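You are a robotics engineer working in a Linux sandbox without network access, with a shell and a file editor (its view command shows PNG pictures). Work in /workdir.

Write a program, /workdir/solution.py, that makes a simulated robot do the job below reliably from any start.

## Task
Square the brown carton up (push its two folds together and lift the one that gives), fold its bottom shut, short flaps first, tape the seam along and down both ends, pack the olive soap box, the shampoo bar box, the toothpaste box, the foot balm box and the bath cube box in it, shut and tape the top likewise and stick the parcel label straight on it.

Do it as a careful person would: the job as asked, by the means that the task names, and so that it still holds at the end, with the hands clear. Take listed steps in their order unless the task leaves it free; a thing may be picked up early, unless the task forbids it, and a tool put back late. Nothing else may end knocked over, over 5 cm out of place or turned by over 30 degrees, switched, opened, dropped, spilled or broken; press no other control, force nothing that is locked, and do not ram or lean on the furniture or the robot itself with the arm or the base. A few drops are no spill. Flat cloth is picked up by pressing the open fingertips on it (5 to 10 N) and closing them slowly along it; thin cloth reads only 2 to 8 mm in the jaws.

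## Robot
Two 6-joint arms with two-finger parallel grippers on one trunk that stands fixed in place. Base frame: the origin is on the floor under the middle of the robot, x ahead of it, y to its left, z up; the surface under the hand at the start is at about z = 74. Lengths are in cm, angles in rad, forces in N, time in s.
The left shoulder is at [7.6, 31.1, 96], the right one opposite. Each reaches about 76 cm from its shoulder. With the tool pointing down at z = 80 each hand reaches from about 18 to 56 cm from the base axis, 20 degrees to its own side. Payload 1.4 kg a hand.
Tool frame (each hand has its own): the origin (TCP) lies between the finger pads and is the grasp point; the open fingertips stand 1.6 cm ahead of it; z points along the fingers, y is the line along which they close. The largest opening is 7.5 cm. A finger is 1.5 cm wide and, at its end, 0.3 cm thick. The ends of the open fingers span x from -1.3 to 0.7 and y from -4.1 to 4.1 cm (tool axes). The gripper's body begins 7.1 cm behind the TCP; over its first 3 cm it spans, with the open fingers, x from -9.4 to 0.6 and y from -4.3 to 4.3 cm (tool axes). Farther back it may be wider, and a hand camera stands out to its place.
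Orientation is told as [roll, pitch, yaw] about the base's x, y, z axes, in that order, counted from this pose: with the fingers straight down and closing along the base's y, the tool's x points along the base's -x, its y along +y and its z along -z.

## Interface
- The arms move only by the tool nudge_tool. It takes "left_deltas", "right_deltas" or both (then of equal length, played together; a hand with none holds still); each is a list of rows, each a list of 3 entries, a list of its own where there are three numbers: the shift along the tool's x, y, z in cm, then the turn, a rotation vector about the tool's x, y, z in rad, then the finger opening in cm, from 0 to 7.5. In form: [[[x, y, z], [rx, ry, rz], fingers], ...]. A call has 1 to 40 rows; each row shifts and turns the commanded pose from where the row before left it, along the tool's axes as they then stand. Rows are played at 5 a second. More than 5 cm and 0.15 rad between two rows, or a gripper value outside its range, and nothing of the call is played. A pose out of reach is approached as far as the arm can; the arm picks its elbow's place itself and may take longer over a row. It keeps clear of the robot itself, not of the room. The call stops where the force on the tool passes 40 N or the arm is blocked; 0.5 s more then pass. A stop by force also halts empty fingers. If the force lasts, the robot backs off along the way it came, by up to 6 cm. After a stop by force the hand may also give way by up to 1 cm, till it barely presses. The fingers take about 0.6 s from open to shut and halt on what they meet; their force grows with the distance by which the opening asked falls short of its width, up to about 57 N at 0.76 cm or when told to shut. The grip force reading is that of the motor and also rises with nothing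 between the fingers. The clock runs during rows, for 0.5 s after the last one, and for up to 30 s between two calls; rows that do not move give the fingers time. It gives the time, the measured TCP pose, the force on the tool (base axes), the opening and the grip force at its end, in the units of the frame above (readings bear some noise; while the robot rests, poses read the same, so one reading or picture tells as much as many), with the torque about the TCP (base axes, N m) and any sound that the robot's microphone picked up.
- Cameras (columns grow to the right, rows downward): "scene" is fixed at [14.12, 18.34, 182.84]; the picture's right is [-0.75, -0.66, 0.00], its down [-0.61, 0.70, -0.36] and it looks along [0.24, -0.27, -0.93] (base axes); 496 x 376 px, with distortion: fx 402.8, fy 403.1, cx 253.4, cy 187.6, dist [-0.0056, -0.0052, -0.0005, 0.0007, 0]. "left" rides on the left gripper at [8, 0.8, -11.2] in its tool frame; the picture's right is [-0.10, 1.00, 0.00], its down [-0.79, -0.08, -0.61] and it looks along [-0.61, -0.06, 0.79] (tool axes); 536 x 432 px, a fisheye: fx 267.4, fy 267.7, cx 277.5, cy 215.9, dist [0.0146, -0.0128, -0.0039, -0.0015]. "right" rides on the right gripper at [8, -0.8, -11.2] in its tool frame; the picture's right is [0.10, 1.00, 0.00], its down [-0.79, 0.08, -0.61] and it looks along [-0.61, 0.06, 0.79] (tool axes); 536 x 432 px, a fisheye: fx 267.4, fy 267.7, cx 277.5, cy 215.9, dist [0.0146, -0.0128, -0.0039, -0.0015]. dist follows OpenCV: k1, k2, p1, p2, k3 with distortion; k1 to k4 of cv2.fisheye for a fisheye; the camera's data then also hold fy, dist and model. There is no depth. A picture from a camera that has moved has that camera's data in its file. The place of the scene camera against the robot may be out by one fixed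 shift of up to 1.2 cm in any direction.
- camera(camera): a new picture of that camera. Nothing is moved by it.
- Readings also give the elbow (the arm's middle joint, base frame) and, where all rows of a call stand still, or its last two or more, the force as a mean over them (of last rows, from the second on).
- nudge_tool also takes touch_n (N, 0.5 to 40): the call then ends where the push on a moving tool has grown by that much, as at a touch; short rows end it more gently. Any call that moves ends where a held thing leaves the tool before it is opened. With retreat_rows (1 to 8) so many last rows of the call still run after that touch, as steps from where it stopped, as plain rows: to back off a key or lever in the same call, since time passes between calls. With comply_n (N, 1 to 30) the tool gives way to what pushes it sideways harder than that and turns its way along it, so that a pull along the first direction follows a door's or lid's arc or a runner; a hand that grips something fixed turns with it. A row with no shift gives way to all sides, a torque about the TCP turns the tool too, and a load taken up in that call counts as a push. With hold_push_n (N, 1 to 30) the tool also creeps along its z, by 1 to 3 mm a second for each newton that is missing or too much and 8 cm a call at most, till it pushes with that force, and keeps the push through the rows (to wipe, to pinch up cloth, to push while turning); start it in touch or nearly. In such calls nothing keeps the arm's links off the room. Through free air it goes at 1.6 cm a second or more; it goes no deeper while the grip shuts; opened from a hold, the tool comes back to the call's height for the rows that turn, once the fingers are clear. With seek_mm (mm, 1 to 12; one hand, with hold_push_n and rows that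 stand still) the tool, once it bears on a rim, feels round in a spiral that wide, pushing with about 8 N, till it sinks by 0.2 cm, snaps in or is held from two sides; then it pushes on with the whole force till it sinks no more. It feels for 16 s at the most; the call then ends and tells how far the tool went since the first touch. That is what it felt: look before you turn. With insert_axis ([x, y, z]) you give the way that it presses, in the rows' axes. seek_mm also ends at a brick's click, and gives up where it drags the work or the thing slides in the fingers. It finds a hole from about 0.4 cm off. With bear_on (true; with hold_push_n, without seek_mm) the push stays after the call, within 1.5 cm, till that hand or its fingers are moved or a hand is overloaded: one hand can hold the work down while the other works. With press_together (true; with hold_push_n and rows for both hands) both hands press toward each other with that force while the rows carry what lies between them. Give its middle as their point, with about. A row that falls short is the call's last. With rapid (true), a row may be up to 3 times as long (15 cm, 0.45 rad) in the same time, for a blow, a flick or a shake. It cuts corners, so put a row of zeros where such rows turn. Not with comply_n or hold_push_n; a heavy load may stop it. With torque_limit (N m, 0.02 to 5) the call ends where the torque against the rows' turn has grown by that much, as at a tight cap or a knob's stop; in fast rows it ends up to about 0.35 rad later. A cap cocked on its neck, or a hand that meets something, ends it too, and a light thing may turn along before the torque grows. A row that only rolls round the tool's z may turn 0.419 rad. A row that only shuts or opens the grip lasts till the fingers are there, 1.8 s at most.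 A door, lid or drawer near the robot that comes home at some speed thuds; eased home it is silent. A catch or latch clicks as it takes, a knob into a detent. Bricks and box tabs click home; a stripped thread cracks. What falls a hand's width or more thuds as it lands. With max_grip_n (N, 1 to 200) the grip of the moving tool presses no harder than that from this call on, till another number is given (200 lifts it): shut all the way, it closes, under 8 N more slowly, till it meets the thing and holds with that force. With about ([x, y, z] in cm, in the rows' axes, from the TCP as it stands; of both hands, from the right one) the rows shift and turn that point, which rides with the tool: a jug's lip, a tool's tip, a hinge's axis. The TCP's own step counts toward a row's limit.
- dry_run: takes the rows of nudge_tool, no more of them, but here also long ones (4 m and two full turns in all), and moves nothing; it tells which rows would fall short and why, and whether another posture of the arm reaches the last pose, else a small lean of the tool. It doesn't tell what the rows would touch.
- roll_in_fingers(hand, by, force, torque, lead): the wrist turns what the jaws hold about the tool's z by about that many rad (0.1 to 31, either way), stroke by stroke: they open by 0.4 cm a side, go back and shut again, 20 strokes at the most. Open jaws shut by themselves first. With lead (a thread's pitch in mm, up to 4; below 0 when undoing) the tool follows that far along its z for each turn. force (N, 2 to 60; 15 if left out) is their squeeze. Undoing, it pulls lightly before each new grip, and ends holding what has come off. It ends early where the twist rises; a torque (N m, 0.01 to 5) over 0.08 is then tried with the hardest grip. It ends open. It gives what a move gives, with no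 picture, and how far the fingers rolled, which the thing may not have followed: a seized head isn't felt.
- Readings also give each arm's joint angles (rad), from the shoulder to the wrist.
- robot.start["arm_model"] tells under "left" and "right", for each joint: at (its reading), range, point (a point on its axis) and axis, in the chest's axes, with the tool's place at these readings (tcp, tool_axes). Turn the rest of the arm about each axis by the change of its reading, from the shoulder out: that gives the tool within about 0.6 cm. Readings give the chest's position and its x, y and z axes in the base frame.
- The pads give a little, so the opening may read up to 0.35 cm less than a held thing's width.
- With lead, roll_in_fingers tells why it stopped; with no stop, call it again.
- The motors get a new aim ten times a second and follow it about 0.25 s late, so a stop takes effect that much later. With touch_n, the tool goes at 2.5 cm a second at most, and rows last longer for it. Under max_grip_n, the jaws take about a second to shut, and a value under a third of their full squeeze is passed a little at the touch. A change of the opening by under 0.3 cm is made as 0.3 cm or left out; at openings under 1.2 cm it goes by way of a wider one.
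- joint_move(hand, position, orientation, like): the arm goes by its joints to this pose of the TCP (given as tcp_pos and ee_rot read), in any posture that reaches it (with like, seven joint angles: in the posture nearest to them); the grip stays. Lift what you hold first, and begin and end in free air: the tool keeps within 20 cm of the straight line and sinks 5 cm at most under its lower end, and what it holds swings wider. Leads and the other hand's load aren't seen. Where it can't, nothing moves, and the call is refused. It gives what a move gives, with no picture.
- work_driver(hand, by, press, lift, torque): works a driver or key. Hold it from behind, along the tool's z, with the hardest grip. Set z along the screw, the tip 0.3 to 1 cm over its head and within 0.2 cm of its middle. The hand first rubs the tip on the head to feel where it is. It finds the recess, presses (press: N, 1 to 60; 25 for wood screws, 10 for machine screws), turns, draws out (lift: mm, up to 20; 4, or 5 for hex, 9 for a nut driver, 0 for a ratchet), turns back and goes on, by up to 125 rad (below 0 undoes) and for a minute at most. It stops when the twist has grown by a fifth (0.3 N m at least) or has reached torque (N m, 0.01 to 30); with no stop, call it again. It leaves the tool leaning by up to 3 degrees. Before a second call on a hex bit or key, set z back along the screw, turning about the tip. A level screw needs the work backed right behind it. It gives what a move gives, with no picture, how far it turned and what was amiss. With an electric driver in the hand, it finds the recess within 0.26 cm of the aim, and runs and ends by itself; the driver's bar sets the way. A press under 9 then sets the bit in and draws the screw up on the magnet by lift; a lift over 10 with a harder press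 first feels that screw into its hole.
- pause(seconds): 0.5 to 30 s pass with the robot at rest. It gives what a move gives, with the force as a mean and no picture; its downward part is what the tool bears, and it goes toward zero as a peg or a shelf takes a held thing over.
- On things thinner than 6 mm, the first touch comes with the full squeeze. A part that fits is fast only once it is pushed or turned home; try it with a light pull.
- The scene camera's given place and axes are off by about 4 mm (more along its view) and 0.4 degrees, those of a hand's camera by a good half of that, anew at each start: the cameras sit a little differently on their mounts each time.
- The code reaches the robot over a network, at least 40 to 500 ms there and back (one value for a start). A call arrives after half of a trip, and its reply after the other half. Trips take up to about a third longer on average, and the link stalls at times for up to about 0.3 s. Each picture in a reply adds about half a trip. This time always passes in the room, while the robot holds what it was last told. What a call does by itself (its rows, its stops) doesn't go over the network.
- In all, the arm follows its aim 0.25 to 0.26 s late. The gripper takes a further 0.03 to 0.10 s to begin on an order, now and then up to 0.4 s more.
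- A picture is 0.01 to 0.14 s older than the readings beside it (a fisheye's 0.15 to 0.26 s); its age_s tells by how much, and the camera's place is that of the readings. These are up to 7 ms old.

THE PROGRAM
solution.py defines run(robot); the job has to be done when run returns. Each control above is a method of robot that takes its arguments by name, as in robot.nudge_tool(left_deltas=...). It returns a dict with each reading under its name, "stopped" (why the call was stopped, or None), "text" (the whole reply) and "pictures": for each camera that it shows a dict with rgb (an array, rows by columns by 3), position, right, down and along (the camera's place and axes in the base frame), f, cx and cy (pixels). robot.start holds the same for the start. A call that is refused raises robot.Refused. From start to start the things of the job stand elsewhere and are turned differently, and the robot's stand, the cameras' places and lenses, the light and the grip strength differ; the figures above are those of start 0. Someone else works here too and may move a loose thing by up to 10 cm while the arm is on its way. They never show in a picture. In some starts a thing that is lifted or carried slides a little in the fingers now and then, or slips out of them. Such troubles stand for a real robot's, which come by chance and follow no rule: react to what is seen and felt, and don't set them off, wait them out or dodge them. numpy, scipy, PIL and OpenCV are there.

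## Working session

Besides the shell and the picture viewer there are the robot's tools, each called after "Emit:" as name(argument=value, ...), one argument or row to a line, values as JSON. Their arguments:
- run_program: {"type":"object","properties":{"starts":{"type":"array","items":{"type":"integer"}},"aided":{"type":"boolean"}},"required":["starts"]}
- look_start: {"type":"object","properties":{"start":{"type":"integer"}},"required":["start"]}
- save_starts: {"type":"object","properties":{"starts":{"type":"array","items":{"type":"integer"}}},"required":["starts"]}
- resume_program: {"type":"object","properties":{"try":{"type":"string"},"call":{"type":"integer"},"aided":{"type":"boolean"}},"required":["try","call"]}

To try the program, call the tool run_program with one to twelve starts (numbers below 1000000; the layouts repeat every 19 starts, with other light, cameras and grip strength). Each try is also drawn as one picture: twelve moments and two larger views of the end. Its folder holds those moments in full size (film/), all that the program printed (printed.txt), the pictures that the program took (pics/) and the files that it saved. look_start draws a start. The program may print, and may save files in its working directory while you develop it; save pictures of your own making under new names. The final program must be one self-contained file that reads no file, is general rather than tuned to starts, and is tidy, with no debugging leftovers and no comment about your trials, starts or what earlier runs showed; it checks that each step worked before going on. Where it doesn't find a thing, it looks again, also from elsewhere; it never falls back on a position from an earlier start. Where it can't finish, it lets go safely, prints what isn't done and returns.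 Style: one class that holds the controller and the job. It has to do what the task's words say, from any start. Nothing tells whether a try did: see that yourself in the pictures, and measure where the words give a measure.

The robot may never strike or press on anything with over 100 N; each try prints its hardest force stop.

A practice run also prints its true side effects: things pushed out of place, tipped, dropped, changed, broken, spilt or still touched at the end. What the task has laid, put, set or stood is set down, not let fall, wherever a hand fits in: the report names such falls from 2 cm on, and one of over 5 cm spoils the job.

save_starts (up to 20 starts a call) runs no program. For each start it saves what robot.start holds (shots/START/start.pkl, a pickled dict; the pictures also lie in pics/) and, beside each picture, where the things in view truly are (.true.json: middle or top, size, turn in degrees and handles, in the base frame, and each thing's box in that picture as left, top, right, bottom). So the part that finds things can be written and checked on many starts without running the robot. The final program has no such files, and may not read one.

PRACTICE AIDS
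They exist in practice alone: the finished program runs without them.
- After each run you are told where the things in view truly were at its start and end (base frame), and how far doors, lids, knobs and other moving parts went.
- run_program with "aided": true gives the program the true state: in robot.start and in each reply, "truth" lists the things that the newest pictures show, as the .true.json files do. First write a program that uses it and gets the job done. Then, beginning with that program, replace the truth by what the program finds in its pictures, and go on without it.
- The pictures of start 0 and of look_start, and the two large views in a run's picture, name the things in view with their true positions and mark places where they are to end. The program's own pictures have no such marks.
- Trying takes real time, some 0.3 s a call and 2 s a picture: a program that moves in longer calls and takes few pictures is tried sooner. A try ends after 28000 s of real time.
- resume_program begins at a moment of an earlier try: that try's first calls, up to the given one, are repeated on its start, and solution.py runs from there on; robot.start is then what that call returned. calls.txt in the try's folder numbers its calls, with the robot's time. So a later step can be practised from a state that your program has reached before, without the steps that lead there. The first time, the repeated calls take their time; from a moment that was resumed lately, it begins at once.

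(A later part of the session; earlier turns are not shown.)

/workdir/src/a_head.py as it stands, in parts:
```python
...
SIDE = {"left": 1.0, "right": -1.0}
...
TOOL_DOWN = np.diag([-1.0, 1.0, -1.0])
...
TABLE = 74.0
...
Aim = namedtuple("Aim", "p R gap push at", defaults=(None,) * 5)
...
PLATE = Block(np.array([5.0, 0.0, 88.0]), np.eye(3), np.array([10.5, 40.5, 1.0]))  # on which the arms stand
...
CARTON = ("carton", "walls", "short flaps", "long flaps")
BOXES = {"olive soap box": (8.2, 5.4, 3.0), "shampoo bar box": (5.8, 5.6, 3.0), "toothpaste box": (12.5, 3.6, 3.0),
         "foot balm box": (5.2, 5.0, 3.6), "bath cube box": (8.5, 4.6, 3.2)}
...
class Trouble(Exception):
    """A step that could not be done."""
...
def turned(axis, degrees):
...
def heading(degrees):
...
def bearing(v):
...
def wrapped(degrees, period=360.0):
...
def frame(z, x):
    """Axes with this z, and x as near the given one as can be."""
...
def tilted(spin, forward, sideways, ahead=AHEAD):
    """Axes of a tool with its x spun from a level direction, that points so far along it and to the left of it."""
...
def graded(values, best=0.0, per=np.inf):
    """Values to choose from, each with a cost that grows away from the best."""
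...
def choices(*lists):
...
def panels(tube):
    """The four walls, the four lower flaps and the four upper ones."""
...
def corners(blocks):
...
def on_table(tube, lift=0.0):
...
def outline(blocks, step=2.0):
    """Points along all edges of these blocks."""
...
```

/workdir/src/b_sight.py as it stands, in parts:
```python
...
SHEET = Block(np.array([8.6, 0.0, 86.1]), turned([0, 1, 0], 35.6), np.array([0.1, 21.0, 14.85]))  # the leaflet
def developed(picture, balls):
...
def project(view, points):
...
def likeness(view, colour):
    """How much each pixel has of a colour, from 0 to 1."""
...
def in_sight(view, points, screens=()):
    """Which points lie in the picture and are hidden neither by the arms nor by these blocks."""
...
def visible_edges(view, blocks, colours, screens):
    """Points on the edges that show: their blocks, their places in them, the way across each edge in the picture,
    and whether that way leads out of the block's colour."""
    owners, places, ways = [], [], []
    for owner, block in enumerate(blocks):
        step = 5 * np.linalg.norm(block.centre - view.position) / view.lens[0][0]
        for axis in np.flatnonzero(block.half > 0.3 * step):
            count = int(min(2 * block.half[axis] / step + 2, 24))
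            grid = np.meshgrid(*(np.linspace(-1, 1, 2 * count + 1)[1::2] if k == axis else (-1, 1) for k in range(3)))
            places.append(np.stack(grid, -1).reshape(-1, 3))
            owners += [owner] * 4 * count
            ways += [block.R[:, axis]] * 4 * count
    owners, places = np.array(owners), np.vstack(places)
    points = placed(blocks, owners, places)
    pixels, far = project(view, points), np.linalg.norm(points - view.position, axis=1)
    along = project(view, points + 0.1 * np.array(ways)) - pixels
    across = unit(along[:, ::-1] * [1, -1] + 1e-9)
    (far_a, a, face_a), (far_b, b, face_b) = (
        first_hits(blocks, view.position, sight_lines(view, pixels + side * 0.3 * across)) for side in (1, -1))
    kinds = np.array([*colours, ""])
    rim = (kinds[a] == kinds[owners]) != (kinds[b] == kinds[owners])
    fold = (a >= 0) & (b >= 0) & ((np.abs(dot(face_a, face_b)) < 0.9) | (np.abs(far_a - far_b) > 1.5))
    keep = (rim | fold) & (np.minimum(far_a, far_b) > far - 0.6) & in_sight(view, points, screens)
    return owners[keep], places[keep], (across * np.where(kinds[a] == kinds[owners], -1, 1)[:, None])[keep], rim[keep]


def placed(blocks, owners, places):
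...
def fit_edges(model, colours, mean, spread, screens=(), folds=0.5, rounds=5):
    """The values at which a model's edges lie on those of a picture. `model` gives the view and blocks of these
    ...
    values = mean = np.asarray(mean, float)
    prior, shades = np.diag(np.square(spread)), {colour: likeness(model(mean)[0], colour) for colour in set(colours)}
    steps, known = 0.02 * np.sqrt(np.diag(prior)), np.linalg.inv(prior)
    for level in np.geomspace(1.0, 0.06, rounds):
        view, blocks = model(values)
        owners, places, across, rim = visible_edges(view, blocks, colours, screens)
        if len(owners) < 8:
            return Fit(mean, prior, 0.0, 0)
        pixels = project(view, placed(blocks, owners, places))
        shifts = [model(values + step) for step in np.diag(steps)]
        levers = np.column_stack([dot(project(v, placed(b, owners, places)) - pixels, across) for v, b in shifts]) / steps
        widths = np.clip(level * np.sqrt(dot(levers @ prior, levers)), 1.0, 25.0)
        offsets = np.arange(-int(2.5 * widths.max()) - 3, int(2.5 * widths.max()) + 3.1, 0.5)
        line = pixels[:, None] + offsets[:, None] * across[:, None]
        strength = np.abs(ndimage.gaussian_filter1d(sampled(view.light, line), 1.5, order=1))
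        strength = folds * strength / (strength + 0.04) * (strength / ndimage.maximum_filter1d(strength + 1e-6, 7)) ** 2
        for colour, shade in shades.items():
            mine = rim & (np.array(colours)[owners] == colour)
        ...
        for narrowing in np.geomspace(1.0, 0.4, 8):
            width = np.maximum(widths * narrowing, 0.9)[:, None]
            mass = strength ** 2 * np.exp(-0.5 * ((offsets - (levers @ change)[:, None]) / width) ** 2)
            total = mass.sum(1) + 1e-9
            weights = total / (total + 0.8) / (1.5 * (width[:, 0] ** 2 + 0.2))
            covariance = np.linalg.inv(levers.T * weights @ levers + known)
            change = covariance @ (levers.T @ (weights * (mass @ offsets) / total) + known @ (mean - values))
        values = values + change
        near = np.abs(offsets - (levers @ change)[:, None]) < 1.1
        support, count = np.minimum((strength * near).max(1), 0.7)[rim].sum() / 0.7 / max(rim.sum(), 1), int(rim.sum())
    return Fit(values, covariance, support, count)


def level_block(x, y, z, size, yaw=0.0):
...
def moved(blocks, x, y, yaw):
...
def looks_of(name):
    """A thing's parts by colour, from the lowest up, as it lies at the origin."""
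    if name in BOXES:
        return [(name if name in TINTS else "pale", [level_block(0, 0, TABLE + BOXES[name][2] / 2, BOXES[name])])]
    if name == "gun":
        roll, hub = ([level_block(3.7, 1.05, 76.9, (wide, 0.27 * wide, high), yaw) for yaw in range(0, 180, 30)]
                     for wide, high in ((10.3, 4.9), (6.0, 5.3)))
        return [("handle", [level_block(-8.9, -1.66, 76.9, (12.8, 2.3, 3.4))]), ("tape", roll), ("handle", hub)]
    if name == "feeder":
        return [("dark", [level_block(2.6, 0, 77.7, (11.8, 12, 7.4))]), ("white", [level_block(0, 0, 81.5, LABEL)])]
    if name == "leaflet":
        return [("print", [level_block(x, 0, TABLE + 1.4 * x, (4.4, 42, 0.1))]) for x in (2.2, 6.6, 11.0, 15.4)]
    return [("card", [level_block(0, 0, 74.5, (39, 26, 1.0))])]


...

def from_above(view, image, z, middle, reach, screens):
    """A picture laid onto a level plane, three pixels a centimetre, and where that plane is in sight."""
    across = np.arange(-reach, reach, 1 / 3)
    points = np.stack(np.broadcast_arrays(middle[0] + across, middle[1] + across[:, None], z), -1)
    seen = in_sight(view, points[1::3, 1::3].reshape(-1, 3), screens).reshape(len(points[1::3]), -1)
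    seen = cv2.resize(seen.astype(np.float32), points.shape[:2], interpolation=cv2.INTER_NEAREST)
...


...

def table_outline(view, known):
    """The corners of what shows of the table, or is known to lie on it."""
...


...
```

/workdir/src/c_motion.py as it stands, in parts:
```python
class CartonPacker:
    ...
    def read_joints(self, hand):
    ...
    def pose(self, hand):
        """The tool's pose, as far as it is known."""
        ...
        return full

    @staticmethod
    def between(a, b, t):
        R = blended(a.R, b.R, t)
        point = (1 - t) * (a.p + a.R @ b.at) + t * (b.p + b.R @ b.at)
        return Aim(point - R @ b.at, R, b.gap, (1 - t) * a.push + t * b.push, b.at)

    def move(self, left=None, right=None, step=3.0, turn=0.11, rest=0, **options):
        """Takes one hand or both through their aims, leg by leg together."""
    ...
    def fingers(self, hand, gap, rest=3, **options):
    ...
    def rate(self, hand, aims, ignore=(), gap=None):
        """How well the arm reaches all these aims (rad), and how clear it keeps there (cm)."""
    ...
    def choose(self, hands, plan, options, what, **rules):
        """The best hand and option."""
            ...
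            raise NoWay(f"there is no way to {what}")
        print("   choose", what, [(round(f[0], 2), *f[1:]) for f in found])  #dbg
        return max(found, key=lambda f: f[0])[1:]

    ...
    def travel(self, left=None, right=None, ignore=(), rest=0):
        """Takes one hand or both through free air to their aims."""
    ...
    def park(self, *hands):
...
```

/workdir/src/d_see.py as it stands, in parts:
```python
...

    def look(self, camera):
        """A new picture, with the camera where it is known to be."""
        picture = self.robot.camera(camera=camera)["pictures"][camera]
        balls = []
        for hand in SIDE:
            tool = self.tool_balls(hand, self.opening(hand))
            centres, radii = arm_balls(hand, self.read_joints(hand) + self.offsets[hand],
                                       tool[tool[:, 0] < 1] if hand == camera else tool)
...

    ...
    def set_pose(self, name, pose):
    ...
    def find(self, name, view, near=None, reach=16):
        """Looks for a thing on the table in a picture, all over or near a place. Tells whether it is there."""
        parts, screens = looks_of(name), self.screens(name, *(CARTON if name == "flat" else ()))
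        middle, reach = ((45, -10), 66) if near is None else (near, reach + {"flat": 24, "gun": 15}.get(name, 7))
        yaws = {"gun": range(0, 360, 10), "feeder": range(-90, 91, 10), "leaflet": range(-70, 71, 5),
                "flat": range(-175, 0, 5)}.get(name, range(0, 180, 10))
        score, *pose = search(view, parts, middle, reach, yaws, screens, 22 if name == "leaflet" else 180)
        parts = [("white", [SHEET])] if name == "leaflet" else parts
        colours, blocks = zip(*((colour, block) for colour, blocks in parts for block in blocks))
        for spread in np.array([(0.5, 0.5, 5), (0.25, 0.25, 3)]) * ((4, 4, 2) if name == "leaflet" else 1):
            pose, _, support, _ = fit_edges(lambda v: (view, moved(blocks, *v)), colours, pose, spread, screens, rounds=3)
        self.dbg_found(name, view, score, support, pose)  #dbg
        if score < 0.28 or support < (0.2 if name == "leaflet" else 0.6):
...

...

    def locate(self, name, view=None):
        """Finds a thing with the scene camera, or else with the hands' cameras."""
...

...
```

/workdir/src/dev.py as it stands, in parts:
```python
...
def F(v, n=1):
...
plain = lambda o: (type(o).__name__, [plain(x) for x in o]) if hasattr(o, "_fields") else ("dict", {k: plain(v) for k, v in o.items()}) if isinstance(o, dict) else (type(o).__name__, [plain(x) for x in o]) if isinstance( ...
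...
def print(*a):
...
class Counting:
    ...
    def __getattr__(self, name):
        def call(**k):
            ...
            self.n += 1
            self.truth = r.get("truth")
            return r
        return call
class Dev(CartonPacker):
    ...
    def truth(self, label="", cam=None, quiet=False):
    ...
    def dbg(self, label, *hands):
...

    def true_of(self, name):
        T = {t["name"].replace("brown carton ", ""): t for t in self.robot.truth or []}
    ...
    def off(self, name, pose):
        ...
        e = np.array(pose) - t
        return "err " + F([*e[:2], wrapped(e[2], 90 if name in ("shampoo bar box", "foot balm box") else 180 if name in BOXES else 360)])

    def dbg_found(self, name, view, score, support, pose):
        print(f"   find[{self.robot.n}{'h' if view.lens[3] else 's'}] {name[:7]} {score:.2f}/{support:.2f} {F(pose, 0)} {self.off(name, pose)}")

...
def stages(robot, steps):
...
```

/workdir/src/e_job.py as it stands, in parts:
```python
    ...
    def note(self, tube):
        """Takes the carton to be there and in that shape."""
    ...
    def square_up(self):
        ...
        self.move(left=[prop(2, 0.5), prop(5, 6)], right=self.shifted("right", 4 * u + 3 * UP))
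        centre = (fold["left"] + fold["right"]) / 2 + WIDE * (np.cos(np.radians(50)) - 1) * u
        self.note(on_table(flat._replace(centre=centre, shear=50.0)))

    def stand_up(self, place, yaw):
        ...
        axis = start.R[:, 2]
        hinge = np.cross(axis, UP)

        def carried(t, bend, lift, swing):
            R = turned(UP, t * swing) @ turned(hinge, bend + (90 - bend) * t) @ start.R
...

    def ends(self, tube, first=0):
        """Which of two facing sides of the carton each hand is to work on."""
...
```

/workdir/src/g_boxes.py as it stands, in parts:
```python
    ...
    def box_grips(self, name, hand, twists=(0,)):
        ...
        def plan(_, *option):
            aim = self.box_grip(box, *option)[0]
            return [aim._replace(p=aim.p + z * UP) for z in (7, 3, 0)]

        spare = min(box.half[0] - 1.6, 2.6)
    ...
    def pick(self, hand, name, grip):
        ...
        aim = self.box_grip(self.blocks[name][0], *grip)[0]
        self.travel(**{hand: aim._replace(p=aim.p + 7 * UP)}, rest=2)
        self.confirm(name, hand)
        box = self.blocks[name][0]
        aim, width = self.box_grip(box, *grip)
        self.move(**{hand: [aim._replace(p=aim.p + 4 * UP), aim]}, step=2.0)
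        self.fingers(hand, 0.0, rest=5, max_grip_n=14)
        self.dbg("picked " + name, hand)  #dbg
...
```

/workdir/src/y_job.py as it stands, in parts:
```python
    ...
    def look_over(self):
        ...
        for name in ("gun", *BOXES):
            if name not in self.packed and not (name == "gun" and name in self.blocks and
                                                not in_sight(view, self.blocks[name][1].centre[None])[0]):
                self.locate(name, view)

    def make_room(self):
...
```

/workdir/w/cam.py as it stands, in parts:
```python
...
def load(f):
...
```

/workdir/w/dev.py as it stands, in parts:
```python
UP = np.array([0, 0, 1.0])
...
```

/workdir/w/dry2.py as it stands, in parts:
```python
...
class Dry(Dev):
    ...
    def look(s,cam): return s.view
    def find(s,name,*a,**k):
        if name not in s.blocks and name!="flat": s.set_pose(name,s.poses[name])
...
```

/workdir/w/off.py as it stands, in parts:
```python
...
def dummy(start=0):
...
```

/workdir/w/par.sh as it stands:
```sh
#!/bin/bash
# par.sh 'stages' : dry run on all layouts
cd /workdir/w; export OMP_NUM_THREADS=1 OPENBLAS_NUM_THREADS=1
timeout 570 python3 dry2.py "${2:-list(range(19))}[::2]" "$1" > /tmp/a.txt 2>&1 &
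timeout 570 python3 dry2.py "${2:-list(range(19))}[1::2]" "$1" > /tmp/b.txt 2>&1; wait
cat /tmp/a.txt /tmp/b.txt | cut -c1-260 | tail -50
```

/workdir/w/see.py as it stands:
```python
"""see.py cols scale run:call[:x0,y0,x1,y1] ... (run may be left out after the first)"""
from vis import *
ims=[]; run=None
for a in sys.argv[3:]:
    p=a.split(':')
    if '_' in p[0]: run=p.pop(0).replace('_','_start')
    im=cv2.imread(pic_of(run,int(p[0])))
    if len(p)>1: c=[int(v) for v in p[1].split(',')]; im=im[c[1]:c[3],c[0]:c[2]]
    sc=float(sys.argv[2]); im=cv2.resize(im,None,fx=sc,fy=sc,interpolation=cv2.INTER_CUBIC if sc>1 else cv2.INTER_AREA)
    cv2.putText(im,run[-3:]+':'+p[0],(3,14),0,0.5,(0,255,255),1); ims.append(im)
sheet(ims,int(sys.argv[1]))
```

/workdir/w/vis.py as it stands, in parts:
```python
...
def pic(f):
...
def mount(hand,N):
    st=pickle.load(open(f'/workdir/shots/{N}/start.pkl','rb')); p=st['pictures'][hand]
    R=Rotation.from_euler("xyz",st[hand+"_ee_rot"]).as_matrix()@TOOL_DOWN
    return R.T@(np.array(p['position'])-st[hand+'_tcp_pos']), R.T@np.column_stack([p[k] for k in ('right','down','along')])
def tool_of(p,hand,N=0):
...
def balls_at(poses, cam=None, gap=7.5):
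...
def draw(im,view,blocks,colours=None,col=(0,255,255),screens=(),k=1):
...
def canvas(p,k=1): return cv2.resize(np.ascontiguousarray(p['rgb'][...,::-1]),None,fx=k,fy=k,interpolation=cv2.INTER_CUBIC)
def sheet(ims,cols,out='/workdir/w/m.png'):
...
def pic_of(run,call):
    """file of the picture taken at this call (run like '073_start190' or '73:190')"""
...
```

```bash
cd /workdir/w && sed -i 's/_print(/print(/' s20.py; export OMP_NUM_THREADS=1; (python3 s20.py "(39,)" > /tmp/a.txt &); python3 s20.py "(44,)" ; sleep 5; cat /tmp/a.txt
```

```text
44 | -120 | pop-0.04 l -0.9 (0, -60, 20)   | pop-0.04 l -1.1 (6, -60, 20)   | pop-0.09 l -1.2 (9, -45, 20)   | pop-0.15 l -1.6 (-3, -60, 20) 
44 | -105 | pop 0.02 l -1.8 (0, -60, 20)   | pop 0.18                       | pop 0.24                       | pop 0.18                      
44 |  -90 | pop 0.33 r -2.4 (3, 60, 20)    | pop 0.36                       | pop 0.35                       | pop 0.20                      
44 |  -75 | pop 0.07 r -1.6 (3, 60, 20)    | pop 0.16 r -1.5 (9, 60, 20)    | pop 0.14 r -1.4 (3, 60, 20)    | pop-0.08 r -1.4 (3, 60, 20)   
44 |  -60 | pop-0.28 r -1.5 (9, 45, 20)    | pop-0.25 r -1.4 (9, 45, 20)    | pop-0.20 r -1.3 (9, 45, 20)    | pop-0.15 r -1.2 (9, 60, 20)   
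39 | -120 | pop-0.04 l -1.5 (9, -60, 20)   | pop-0.04 l -1.7 (9, -60, 20)   | pop-0.09 l -2.0 (6, -60, 20)   | pop-0.16                      
39 | -105 | pop 0.49                       | pop 0.51                       | pop 0.50                       | pop 0.45                      
39 |  -90 | pop 0.44                       | pop 0.48                       | pop 0.48                       | pop 0.45                      
39 |  -75 | pop 0.24 r -2.3 (0, 60, 20)    | pop 0.33 r -2.3 (0, 60, 20)    | pop 0.34 r -2.3 (0, 60, 20)    | pop 0.27                      
39 |  -60 | pop-0.03 r -1.4 (0, 45, 20)    | pop 0.09 r -1.2 (0, 45, 20)    | pop 0.11 r -1.1 (0, 45, 20)    | pop 0.01 r -1.1 (0, 45, 20)   
```

```bash
cd /workdir && cat > w/ed.py <<'E'
def sub(p, old, new, count=1):
    p='/workdir/src/'+p; s=open(p).read(); assert old in s, (p, old[:70]); open(p,'w').write(s.replace(old,new,count))
def cut(p, a, b, new=""):
    p='/workdir/src/'+p; s=open(p).read(); i=s.index(a); j=s.index(b,i) if b else len(s); open(p,'w').write(s[:i]+new+s[j:])
E
grep "flat" runs/073_start193/log.txt | cut -c1-150; cd w; python3 - <<'E'
from ed import *
cut('b_sight.py','def from_above(','def table_outline(','''def onto(view, points, z):
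    """Where the sight lines to these points meet a level plane."""
    return view.position + (points - view.position) * (z - view.position[2]) / (points[..., 2:] - view.position[2])


def from_above(view, image, z, middle, reach, screens):
    """A picture laid onto a level plane, three pixels a centimetre, and where the table is in sight through it."""
    across = np.arange(-reach, reach, 1 / 3)
    points = np.stack(np.broadcast_arrays(middle[0] + across, middle[1] + across[:, None], z), -1)
    seen = in_sight(view, onto(view, points[1::3, 1::3].reshape(-1, 3), TABLE), screens).reshape(len(points[1::3]), -1)
    seen = cv2.resize(seen.astype(np.float32), points.shape[:2], interpolation=cv2.INTER_NEAREST)
    return cv2.remap(image.astype(np.float32), project(view, points).astype(np.float32), None, cv2.INTER_LINEAR), seen


def search(view, parts, middle, reach, yaws, screens, askew=180):
    """Where within reach of a place a thing's parts best match a picture: how well, and the thing's x, y and yaw.
    It faces the robot to within `askew` degrees."""
    z = parts[-1][1][0].centre[2]

    def shadows(blocks, yaw):
        return [onto(view, corners([block]), z)[:, :2] - middle for block in moved(blocks, *middle, yaw)]

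    radius = int(max(np.abs(shadows(blocks, yaw)).max() for _, blocks in parts for yaw in yaws)) + 3
    across = np.arange(-reach - radius, reach + radius, 1 / 3)
    bearings = np.degrees(np.arctan2(middle[1] + across[:, None], middle[0] + across))
    nearness = np.hypot(across[:, None], across) / reach
    layers = [from_above(view, likeness(view, colour), z, middle, reach + radius, screens) for colour, _ in parts]
    found = []
    for yaw in yaws:
        score, masks = 0, np.zeros((len(parts), 6 * radius + 1, 6 * radius + 1), np.uint8)
        for mask, (_, blocks) in zip(masks, parts):
            for shadow in shadows(blocks, yaw):
                cv2.fillConvexPoly(mask, cv2.convexHull(np.int32(24 * (shadow + radius))), 1, shift=3)
        for k, (shade, seen) in enumerate(layers):
            ring = cv2.dilate(masks[k], cv2.getStructuringElement(cv2.MORPH_ELLIPSE, (11, 11)))
            alike = masks[[j > k or colour == parts[k][0] for j, (colour, _) in enumerate(parts)]]
            for sign, kernel in ((1, masks[k] & ~masks[k + 1:].any(0)), (-1, ring & ~alike.any(0))):
                total, weight = (cv2.filter2D(layer, -1, np.float32(kernel / max(kernel.sum(), 1)), borderType=cv2.BORDER_CONSTANT)
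                                 for layer in (shade * seen, seen))
                score = score + sign * (total + 0.02 * (1 - sign)) / (weight + 0.04) * np.clip(2.5 * weight, 0, 1)
        score *= (np.abs(wrapped(bearings - yaw)) <= askew) * (nearness <= 1) * (1 - 0.1 * nearness ** 2)
        row, column = np.unravel_index(score.argmax(), score.shape)
        found.append((float(score.max()) / len(parts), middle[0] + across[column], middle[1] + across[row], yaw))
    return max(found)


''')
cut('b_sight.py','''        roll, hub = (''','''    if name == "feeder"''','''        roll, hub = ([level_block(3.7, 1.05, z, (wide, 0.27 * wide, high), yaw) for yaw in range(0, 180, 30)]
                     for wide, z, high in ((10.3, 76.9, 4.9), (6.0, 79.45, 0.2)))
        return [("handle", [level_block(-8.9, -1.66, 76.9, (12.8, 2.3, 3.4))]), ("tape", roll), ("handle", hub)]
''')
cut('b_sight.py','''        return [("print", [level_block''','''    return [("card"''','''        return [("print", [SHEET])]
''')
sub('b_sight.py','''        near = np.abs(offsets - (levers @ change)[:, None]) < 1.1
''','''        near = np.abs(offsets - (levers @ change)[:, None]) < max(1.1, 0.17 * view.lens[0][0] / far)
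''')
sub('b_sight.py','''        pixels = project(view, placed(blocks, owners, places))
        shifts''','''        points = placed(blocks, owners, places)
        pixels, far = project(view, points), np.median(np.linalg.norm(points - view.position, axis=1))
        shifts''')
cut('d_see.py','''        middle, reach = ((45, -10), 66)''','''        parts = [("white", [SHEET])]''','''        yaws = {"gun": range(0, 360, 10), "feeder": range(-90, 91, 10), "leaflet": range(-70, 71, 5),
                "flat": range(-175, 0, 5)}.get(name, range(0, 180, 10))
        askew = {"leaflet": 22, "feeder": 75, "gun": 100}.get(name, 180)
        middle, reach = ((45, -10), 64) if near is None else (near, reach)
        score, *pose = search(view, parts, np.array(middle, float), reach, yaws, screens, askew)
        if np.hypot(*np.subtract(pose[:2], middle)) > 2:
            score, *pose = search(view, parts, np.array(pose[:2]), 5, yaws, screens, askew)
''')
sub('g_boxes.py','''        self.travel(**{hand: aim._replace(p=aim.p + 7 * UP)}, rest=2)
''','''        self.travel(**{hand: self.before(aim, 1.0)}, rest=2)
''')
sub('g_boxes.py','''        self.move(**{hand: [aim._replace(p=aim.p + 4 * UP), aim]}, step=2.0)
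''','''        self.move(**{hand: [self.before(aim, 0.6), aim]}, step=2.0)
''')
sub('g_boxes.py','''            return [aim._replace(p=aim.p + z * UP) for z in (7, 3, 0)]
''','''            return [self.before(aim, 1.0), self.before(aim, 0.5), aim, aim._replace(p=aim.p + 6 * UP)]
''')
sub('g_boxes.py','''    @staticmethod
    def as_load(''','''    @staticmethod
    def before(aim, share):
        """An aim on the way to a grip, from which the hand's camera sees the box."""
        return aim._replace(p=aim.p + share * (2.5 * UP - 5.5 * aim.R[:, 2]))

    @staticmethod
    def as_load(''')
cut('e_job.py','''        def carried(t, bend, lift, swing):''','''    def ends(''','''        pivot = np.array([*start.centre[:2], TABLE]) + ((corners(panels(start)) - start.centre) @ axis).min() * axis

        def carried(tilt, t=0.0, lift=0.0, swing=0.0):
            raised = pivot + turned(hinge, tilt) @ (start.centre - pivot)
            R = turned(UP, t * swing) @ turned(hinge, tilt + (90 - tilt) * t) @ start.R
            return on_table(start._replace(centre=(1 - t) * raised + t * np.array([*place[:2], 0.0]), R=R), lift)

        ways = {}

        def plan(hand, along, sweep, bend, side, swing):
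            spot = crease + along * hinge + 5.7 * axis
            R = frame(turned(out, sweep) @ -axis, side * hinge)
            if (bend, swing) not in ways:
                ways[bend, swing] = [carried(share * bend) for share in (0, 0, 0.35, 0.7)]
                ways[bend, swing] += [carried(bend, t, lift, swing) for t, lift in
                                      (*((t, 1.6) for t in np.linspace(0.15, 1, 6)), (1, -0.2))]
            gaps = [7.5, *(0.6 + 4 * np.tan(np.radians(share * bend)) for share in (1, 0.65)), *[0.0] * 8]
            aims = [Aim(tube.centre + tube.R @ start.R.T @ (spot - start.centre),
                        turned(hinge, bend) @ R if k < 4 else tube.R @ start.R.T @ R, gap)
                    for k, (tube, gap) in enumerate(zip(ways[bend, swing], gaps))]
            return [aims[0]._replace(p=spot - 6 * aims[0].R[:, 2]), *aims, Aim(aims[-1].p + 4.5 * UP, aims[-1].R, 3.0)]

        swing = wrapped(yaw - bearing(start.R[:, 0]), 180)
        options = choices(graded((-7, -3.5, 0, 3.5, 7), (start.centre - crease) @ hinge, 10),
                          graded(range(-45, 46, 15), 0, 60), graded((10, 20, 30, 40, 50), 10, 40), graded((1, -1)),
                          graded((swing, swing - np.copysign(180, swing)), 0, 200))
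        hand, option = self.choose(SIDE, plan, options, "stand the carton up", ignore=CARTON)
        aims = plan(hand, *option)
        self.travel(**{hand: aims[0]})
        self.move(**{hand: aims[1]}, step=2.0)
        self.move(**{hand: aims[2]}, rest=1, max_grip_n=200)
        self.move(**{hand: aims[3:5]}, step=2.0)
        self.fingers(hand, 0.0, max_grip_n=30)
        self.dbg("gripped", hand)  #dbg
        self.move(**{hand: aims[5:-2]}, step=2.5, turn=0.09)
        self.dbg("turned", hand)  #dbg
        self.move(**{hand: aims[-2]}, step=0.8)
        self.dbg("down", hand)  #dbg
        self.fingers(hand, 3.0)
        self.move(**{hand: aims[-1]}, step=2.0)
        self.note(carried(0, 1, 0, option[-1]))

''')
sub('e_job.py','''        hinge = np.cross(axis, UP)

''','''        hinge = np.cross(axis, UP)
''')
sub('e_job.py','np.radians(50)) - 1) * u','np.radians(44)) - 1) * u'); sub('e_job.py','shear=50.0','shear=44.0')
sub('c_motion.py','[(round(f[0], 2), *f[1:]) for f in found])','re.sub(r"np.float64.([-0-9]+(.[0-9]{1,2})?)[0-9]*.", r"\\1", str(found)))')
sub('dev.py','''            self.truth = r.get("truth")
''','''            new = r.get("truth")
            old = {t["name"]: t for t in self.truth or [] if "centre" in t}
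            for t in new or []:
                if t["name"] in old and "carton " not in t["name"] and np.linalg.norm(np.subtract(t["centre"], old[t["name"]]["centre"])) > 1.5:
                    near = min(np.linalg.norm(np.subtract(r[h + "_tcp_pos"], t["centre"])) for h in SIDE) if "left_tcp_pos" in r else 99
                    grip = min(r.get(h + "_finger_gap", 7.5) if np.linalg.norm(np.subtract(r.get(h + "_tcp_pos", 0), t["centre"])) < 9 else 7.5 for h in SIDE)
                    if "carton" not in t["name"] and grip > 5.9 or near > 25:
                        print(f"   ** MOVED[{self.n}] {t['name']} {old[t['name']]['centre']} {old[t['name']]['yaw']} -> {t['centre']} {t['yaw']} hand {near:.0f}")
            self.truth = new
''')
sub('dev.py','''    def true_of(''','''    def look(self, camera):
        view = super().look(camera)
        with open("looks.pkl", "ab") as f:
            pickle.dump(plain((self.robot.n, camera, view._replace(tint=None, light=None), {h: self.read_joints(h) for h in SIDE}, self.offsets, self.scene_error, self.robot.truth, self.blocks, self.poses, self.held)), f)
        return view

    def true_of(''')
E
cat > v10.py <<'E'
"""scene finding on first pictures of runs: v10.py run..."""
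from vis import *
from s12 import truth
ims=[]
for run in sys.argv[1:]:
    N=int(run.split('start')[1])%19 if 'start' in run else int(run); T=truth(N); c=dummy(N); poses={}
    if 'start' in run: p=pic(pic_of(run,2))
    else:
        st=pickle.load(open(f'/workdir/shots/{N}/start.pkl','rb')); p=st['pictures']['scene']
        poses={h:(np.array(st[h+'_tcp_pos']),Rotation.from_euler("xyz",st[h+"_ee_rot"]).as_matrix()@TOOL_DOWN) for h in SIDE}
    v=developed(p,balls_at(poses)); im=canvas(p); errs={}; c.robot.truth=list(T.values())
    def found(name,view,s,support,pose):
        t=c.true_of(name); e=None
        if t is not None: e=np.r_[(pose-t)[:2],wrapped(pose[2]-t[2],90 if name in("shampoo bar box","foot balm box") else 180 if name in BOXES else 360)]
        errs[name]=(s,support,e,pose)
    c.dbg_found=found; miss=[]
    for name in ("leaflet","feeder","gun","flat",*BOXES):
        if c.find(name,v): draw(im,v,c.blocks["walls" if name=="flat" else name],screens=[PLATE])
        else: miss.append(name)
    med=np.median([e[:2] for k,(_,_,e,_) in errs.items() if e is not None and k not in miss],0)
    print(run[-3:],F(med),*[f"{'!'*(k in miss)}{k[:4]} {s:.2f}/{u:.2f} {F(e-[*med,0]) if e is not None else F(val,0)}" for k,(s,u,e,val) in errs.items() if e is None or k in miss or np.abs((e-[*med,0])*[1,1,.15]).max()>0.5])
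    ims.append(im)
sheet(ims,3)
E
export OMP_NUM_THREADS=1; (python3 v10.py 1 3 8 9 12 15 16 17 > /tmp/a.txt &) ; python3 v10.py 073_start19{0,1,2,3,4,5}; sleep 20; cat /tmp/a.txt
```

```text
   find[2s] flat 0.76/0.94 (33 -13 -66) err (1.1 -0.2 -0.2)
   find[29s] flat 0.77/0.97 (32 -13 -65) err (-0.2 -0.1 0.6)
   find[49s] flat 0.77/0.97 (32 -13 -65) at (31.9 -13.1 -65.4)
   pair slide the flat carton -0.0 {'left': (12, 180, 0, 0), 'right': (12, 180, 0, 0)} ['(0.61 1.15)', '(0.71 1.15)']
   find[51s] flat 0.62/0.42 (26 -14 -44) at (26.2 -13.8 -44.2)
   find[53s] flat 0.78/0.98 (32 -13 -65) at (31.9 -13.0 -65.4)
!! TROUBLE room 53 the flat was not in sight of the hand | None | confirm < slide_flat < place_flat < make_room
   find[55s] flat 0.78/0.98 (32 -13 -65) at (31.9 -13.1 -65.3)
   pair slide the flat carton -0.0 {'left': (12, 180, 0, 0), 'right': (12, 180, 0, 0)} ['(0.61 1.15)', '(0.71 1.15)']
   find[57s] flat 0.65/0.98 (32 -13 -66) at (31.8 -13.1 -65.5)
   find[62s] flat 0.81/1.00 (39 -9 -91) at (39.2 -9.3 -90.5)
   find[63s] flat 0.81/1.00 (39 -9 -90) at (39.3 -9.3 -90.5)
190 (-0.8 1.5) leaf 0.39/0.82 (76 -8 0) feed 0.63/0.78 (0.1 -0.8 -0.0) !gun 0.43/0.52 (2.0 3.5 -74.2) flat 0.81/0.87 (-0.3 -0.6 -0.4) sham 0.57/0.90 (0.1 -0.1 4.7) foot 0.69/0.97 (-0.0 0.0 7.4) bath 0.54/0.94 (0.0 0.3 -3.9)
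191 (-0.5 0.1) leaf 0.50/0.95 (64 -5 -3) gun 0.68/0.99 (35 -44 21)
192 (0.1 0.1) leaf 0.43/0.90 (76 7 -0) gun 0.69/1.00 (47 -39 10)
193 (1.4 0.1) !leaf 0.28/0.79 (68 1 -1) gun 0.69/0.98 (-0.3 -0.6 -0.2)
194 (1.6 0.8) leaf 0.31/0.86 (75 -0 3) feed 0.64/0.90 (0.1 -0.6 -0.2) gun 0.65/0.96 (50 -54 15)
195 (0.2 0.7) leaf 0.39/0.89 (76 -2 0)
```

```bash
cat /tmp/a.txt; cd /workdir/w; python3 - <<'E'
from ed import *
cut('d_see.py','    def find(','    def locate(','''    def refine(self, name, view, pose, wide=1.0):
        """Fits a thing's edges to a picture, from this pose on. Tells whether they lie on edges there."""
        parts = [("white", [SHEET])] if name == "leaflet" else looks_of(name)
        colours, blocks = zip(*((colour, block) for colour, blocks in parts for block in blocks))
        screens = self.screens(name, *(CARTON if name == "flat" else ()))
        for spread in wide * np.array([(0.5, 0.5, 5 / wide), (0.25, 0.25, 3 / wide)]):
            pose, _, support, count = fit_edges(lambda v: (view, moved(blocks, *v)), colours, pose, spread, screens, rounds=3)
        self.dbg_found(name, view, count, support, pose)  #dbg
        shown = min(in_sight(view, outline(moved(blocks, *pose)), [PLATE]).mean() for _, blocks in parts)
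        if support < (0.4 if name == "leaflet" else 0.65) or shown < 0.25:
            return False
        if name in self.poses and name not in ("gun", "feeder"):
            period = 90 if name in BOXES and BOXES[name][0] < 6 else 180
            pose[2] = self.poses[name][2] + wrapped(pose[2] - self.poses[name][2], period)
        self.set_pose(name, pose)
        return True

    def find(self, name, view, near=None, reach=16):
        """Looks for a thing on the table in a picture, all over or near a place. Tells whether it is there."""
        parts, screens = looks_of(name), self.screens(name, *(CARTON if name == "flat" else ()))
        yaws = {"gun": range(-120, 91, 10), "feeder": range(-90, 91, 10), "leaflet": range(-70, 71, 5),
                "flat": range(-175, 0, 5)}.get(name, range(0, 180, 10))
        askew = {"leaflet": 22, "feeder": 75}.get(name, 180)
        middle, reach = ((45, -10), 64) if near is None else (near, reach)
        score, *pose = search(view, parts, np.array(middle, float), reach, yaws, screens, askew)
        if np.hypot(*np.subtract(pose[:2], middle)) > 2:
            score, *pose = search(view, parts, np.array(pose[:2]), 5, yaws, screens, askew)
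        self.score = score  #dbg
        if name == "leaflet":
            return score > 0.15 and self.refine(name, view, pose, 4.0)
        return score > 0.28 and self.refine(name, view, pose)

    def confirm(self, name, camera):
        """Takes a last look at a thing before the hand goes for it."""
        before, view = self.poses[name], self.look(camera)
        if not (self.refine(name, view, before, 1.6) or self.find(name, view, before[:2], 12)):
            raise Trouble(f"the {name} is not where it was")
        if np.linalg.norm((self.poses[name] - before) * [1, 1, 0.1]) > 2.5:
            raise Trouble(f"the {name} has been moved")

''')
sub('dev.py','''{name[:7]} {score:.2f}/{support:.2f}''','''{name[:7]} {self.__dict__.pop('score', 0):.2f}/{support:.2f}/{score}''')
sub('y_job.py','''            if name not in self.packed and not (name == "gun" and name in self.blocks and
                                                not in_sight(view, self.blocks[name][1].centre[None])[0]):
                self.locate(name, view)
''','''            if name not in self.packed:
                self.locate(name, view)
''')
E
cd ..; cat > w/e41.py <<'E'

def looks(c):
    rng = np.random.default_rng(3)
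    for hand in SIDE:
        n = 0
        for _ in range(600):
            R = tilted(rng.choice([0, 180]) + rng.uniform(-40, 40), rng.uniform(0, 55), rng.uniform(-20, 20), heading(-20 * SIDE[hand]))
            name = rng.choice(list(BOXES) if hand == "left" else ["gun", "flat", "feeder"])
            aim = c.before(Aim(np.array([*c.poses[name][:2], 79.0 + 4 * (name == "feeder")]), R, 7.5), 1.5)
            reach, clear = c.rate(hand, [aim])
            if reach < 0.05 or clear < 2.5: continue
            c.travel(**{hand: aim}, rest=2); c.look(hand); n += 1
            if n == 8: break
        c.park(hand)

def run(robot):
    stages(robot, [("survey", Dev.survey), ("looks", looks), ("room", Dev.make_room), ("open", Dev.open_carton), ("fold1", Dev.fold_shut)])
E
python3 build.py w/e41.py; cd w; sed -i 's/    def find(s,name,\*a,\*\*k):/    def refine(s,name,*a,**k): return s.find(name)\n    def find(s,name,*a,**k):/' dry2.py; ./par.sh "make_room();open_carton();fold_shut()" "[0,3,7,10]"
```

```text
1 (0.4 -0.6) leaf 0.59/0.74 (65 -6 -6) feed 0.60/0.94 (0.0 -0.6 0.2) !gun 0.04/0.10 (52 -10 2) flat 0.79/0.82 (1.0 -0.1 1.8) !oliv 0.05/0.28 (0.8 3.3 79.0) sham 0.58/0.81 (-0.6 0.4 -0.9) toot 0.40/0.80 (-26.5 33.6 -23.7)
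3 (1.4 -1.1) leaf 0.41/0.84 (68 1 -1) !gun 0.17/0.41 (2.9 6.0 -129.9) foot 0.70/1.00 (0.0 0.1 4.4)
8 (1.0 -0.2) leaf 0.39/0.71 (65 -4 -1) feed 0.60/0.91 (0.3 -0.7 0.7) !gun 0.08/0.21 (52 -22 34)
9 (0.4 -0.0) leaf 0.57/0.79 (70 1 1) gun 0.70/0.98 (47 -49 12) !toot 0.31/0.60 (-30.4 -17.9 5.5) !bath -0.00/0.00 (-30.6 -97.2 -72.0)
12 (0.5 -0.2) leaf 0.55/0.66 (65 -0 -6) gun 0.49/1.00 (36 -44 12) !oliv 0.00/0.00 (-22.4 -11.6 61.0) !toot 0.26/0.61 (-15.0 -43.8 -25.3) foot 0.73/0.96 (0.1 -0.2 4.0) !bath 0.00/0.00 (-69.7 -76.3 77.0)
15 (-0.1 -0.7) leaf 0.57/0.91 (54 -39 -45) !feed 0.21/0.21 (-9.3 53.9 104.8) !gun 0.08/1.00 (10 -58 190)
16 (0.3 0.5) leaf 0.37/0.91 (80 10 2) !gun 0.11/0.97 (54 -48 20) flat 0.84/0.98 (51 -0 -79) toot 0.65/0.96 (0.3 0.6 -1.8) foot 0.37/0.80 (21.3 -67.1 -35.7)
17 (0.6 -0.3) leaf 0.37/0.92 (76 -3 -0) gun 0.45/0.98 (49 -44 289)
0 TROUBLE fold_shut() there is no way to take the carton by its flaps | choose_pair < lead_by_flaps < swing_round < bring_to gun(50 -56 -4)(50 -56 26) l:foot l:toot l:sham flat(43 -11) t=213 calls=78 cpu=11
   (no truth for gun )
7 TROUBLE open_carton() there is no way to stand the carton up | choose < stand_up < open_carton < <module> gun(48 -50 5)(48 -50 25) l:oliv l:toot l:foot flat(38 -3) t=122 calls=54 cpu=5
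3 ok l:bath l:toot flat(39 -9) t=222 calls=74 cpu=13
   (no truth for gun )
10 TROUBLE fold_shut() there is no way to take the carton by its flaps | choose_pair < lead_by_flaps < swing_round < bring_to gun(48 -50 5)(48 -50 25) l:sham l:foot r:oliv l:oliv flat(45 -11) t=243 calls=88 cpu=11
```

```bash
cd /workdir/w; python3 see.py 2 1.9 073_190:29:320,40,496,245 073_194:61:0,120,280,400; cp m.png m1.png; ls ../runs | tail -22 | tr '\n' ' '; ls ../runs/071_start17/pics | tail -4; python3 mont.py m.png 2 1 m1.png "../runs/071_start17/pics/$(ls ../runs/071_start17/pics | grep scene.png | tail -1)"
```

```text
060_start17 061_start17 062_start17 063_start17 064_start17 065_start17 066_start17 067_start17 068_start17 069_start17 070_start17 071_start17 072_start0 072_start18 072_start4 072_start5 073_start190 073_start191 073_start192 073_start193 073_start194 073_start195 407_left.json
407_left.png
408_scene.json
408_scene.png
```

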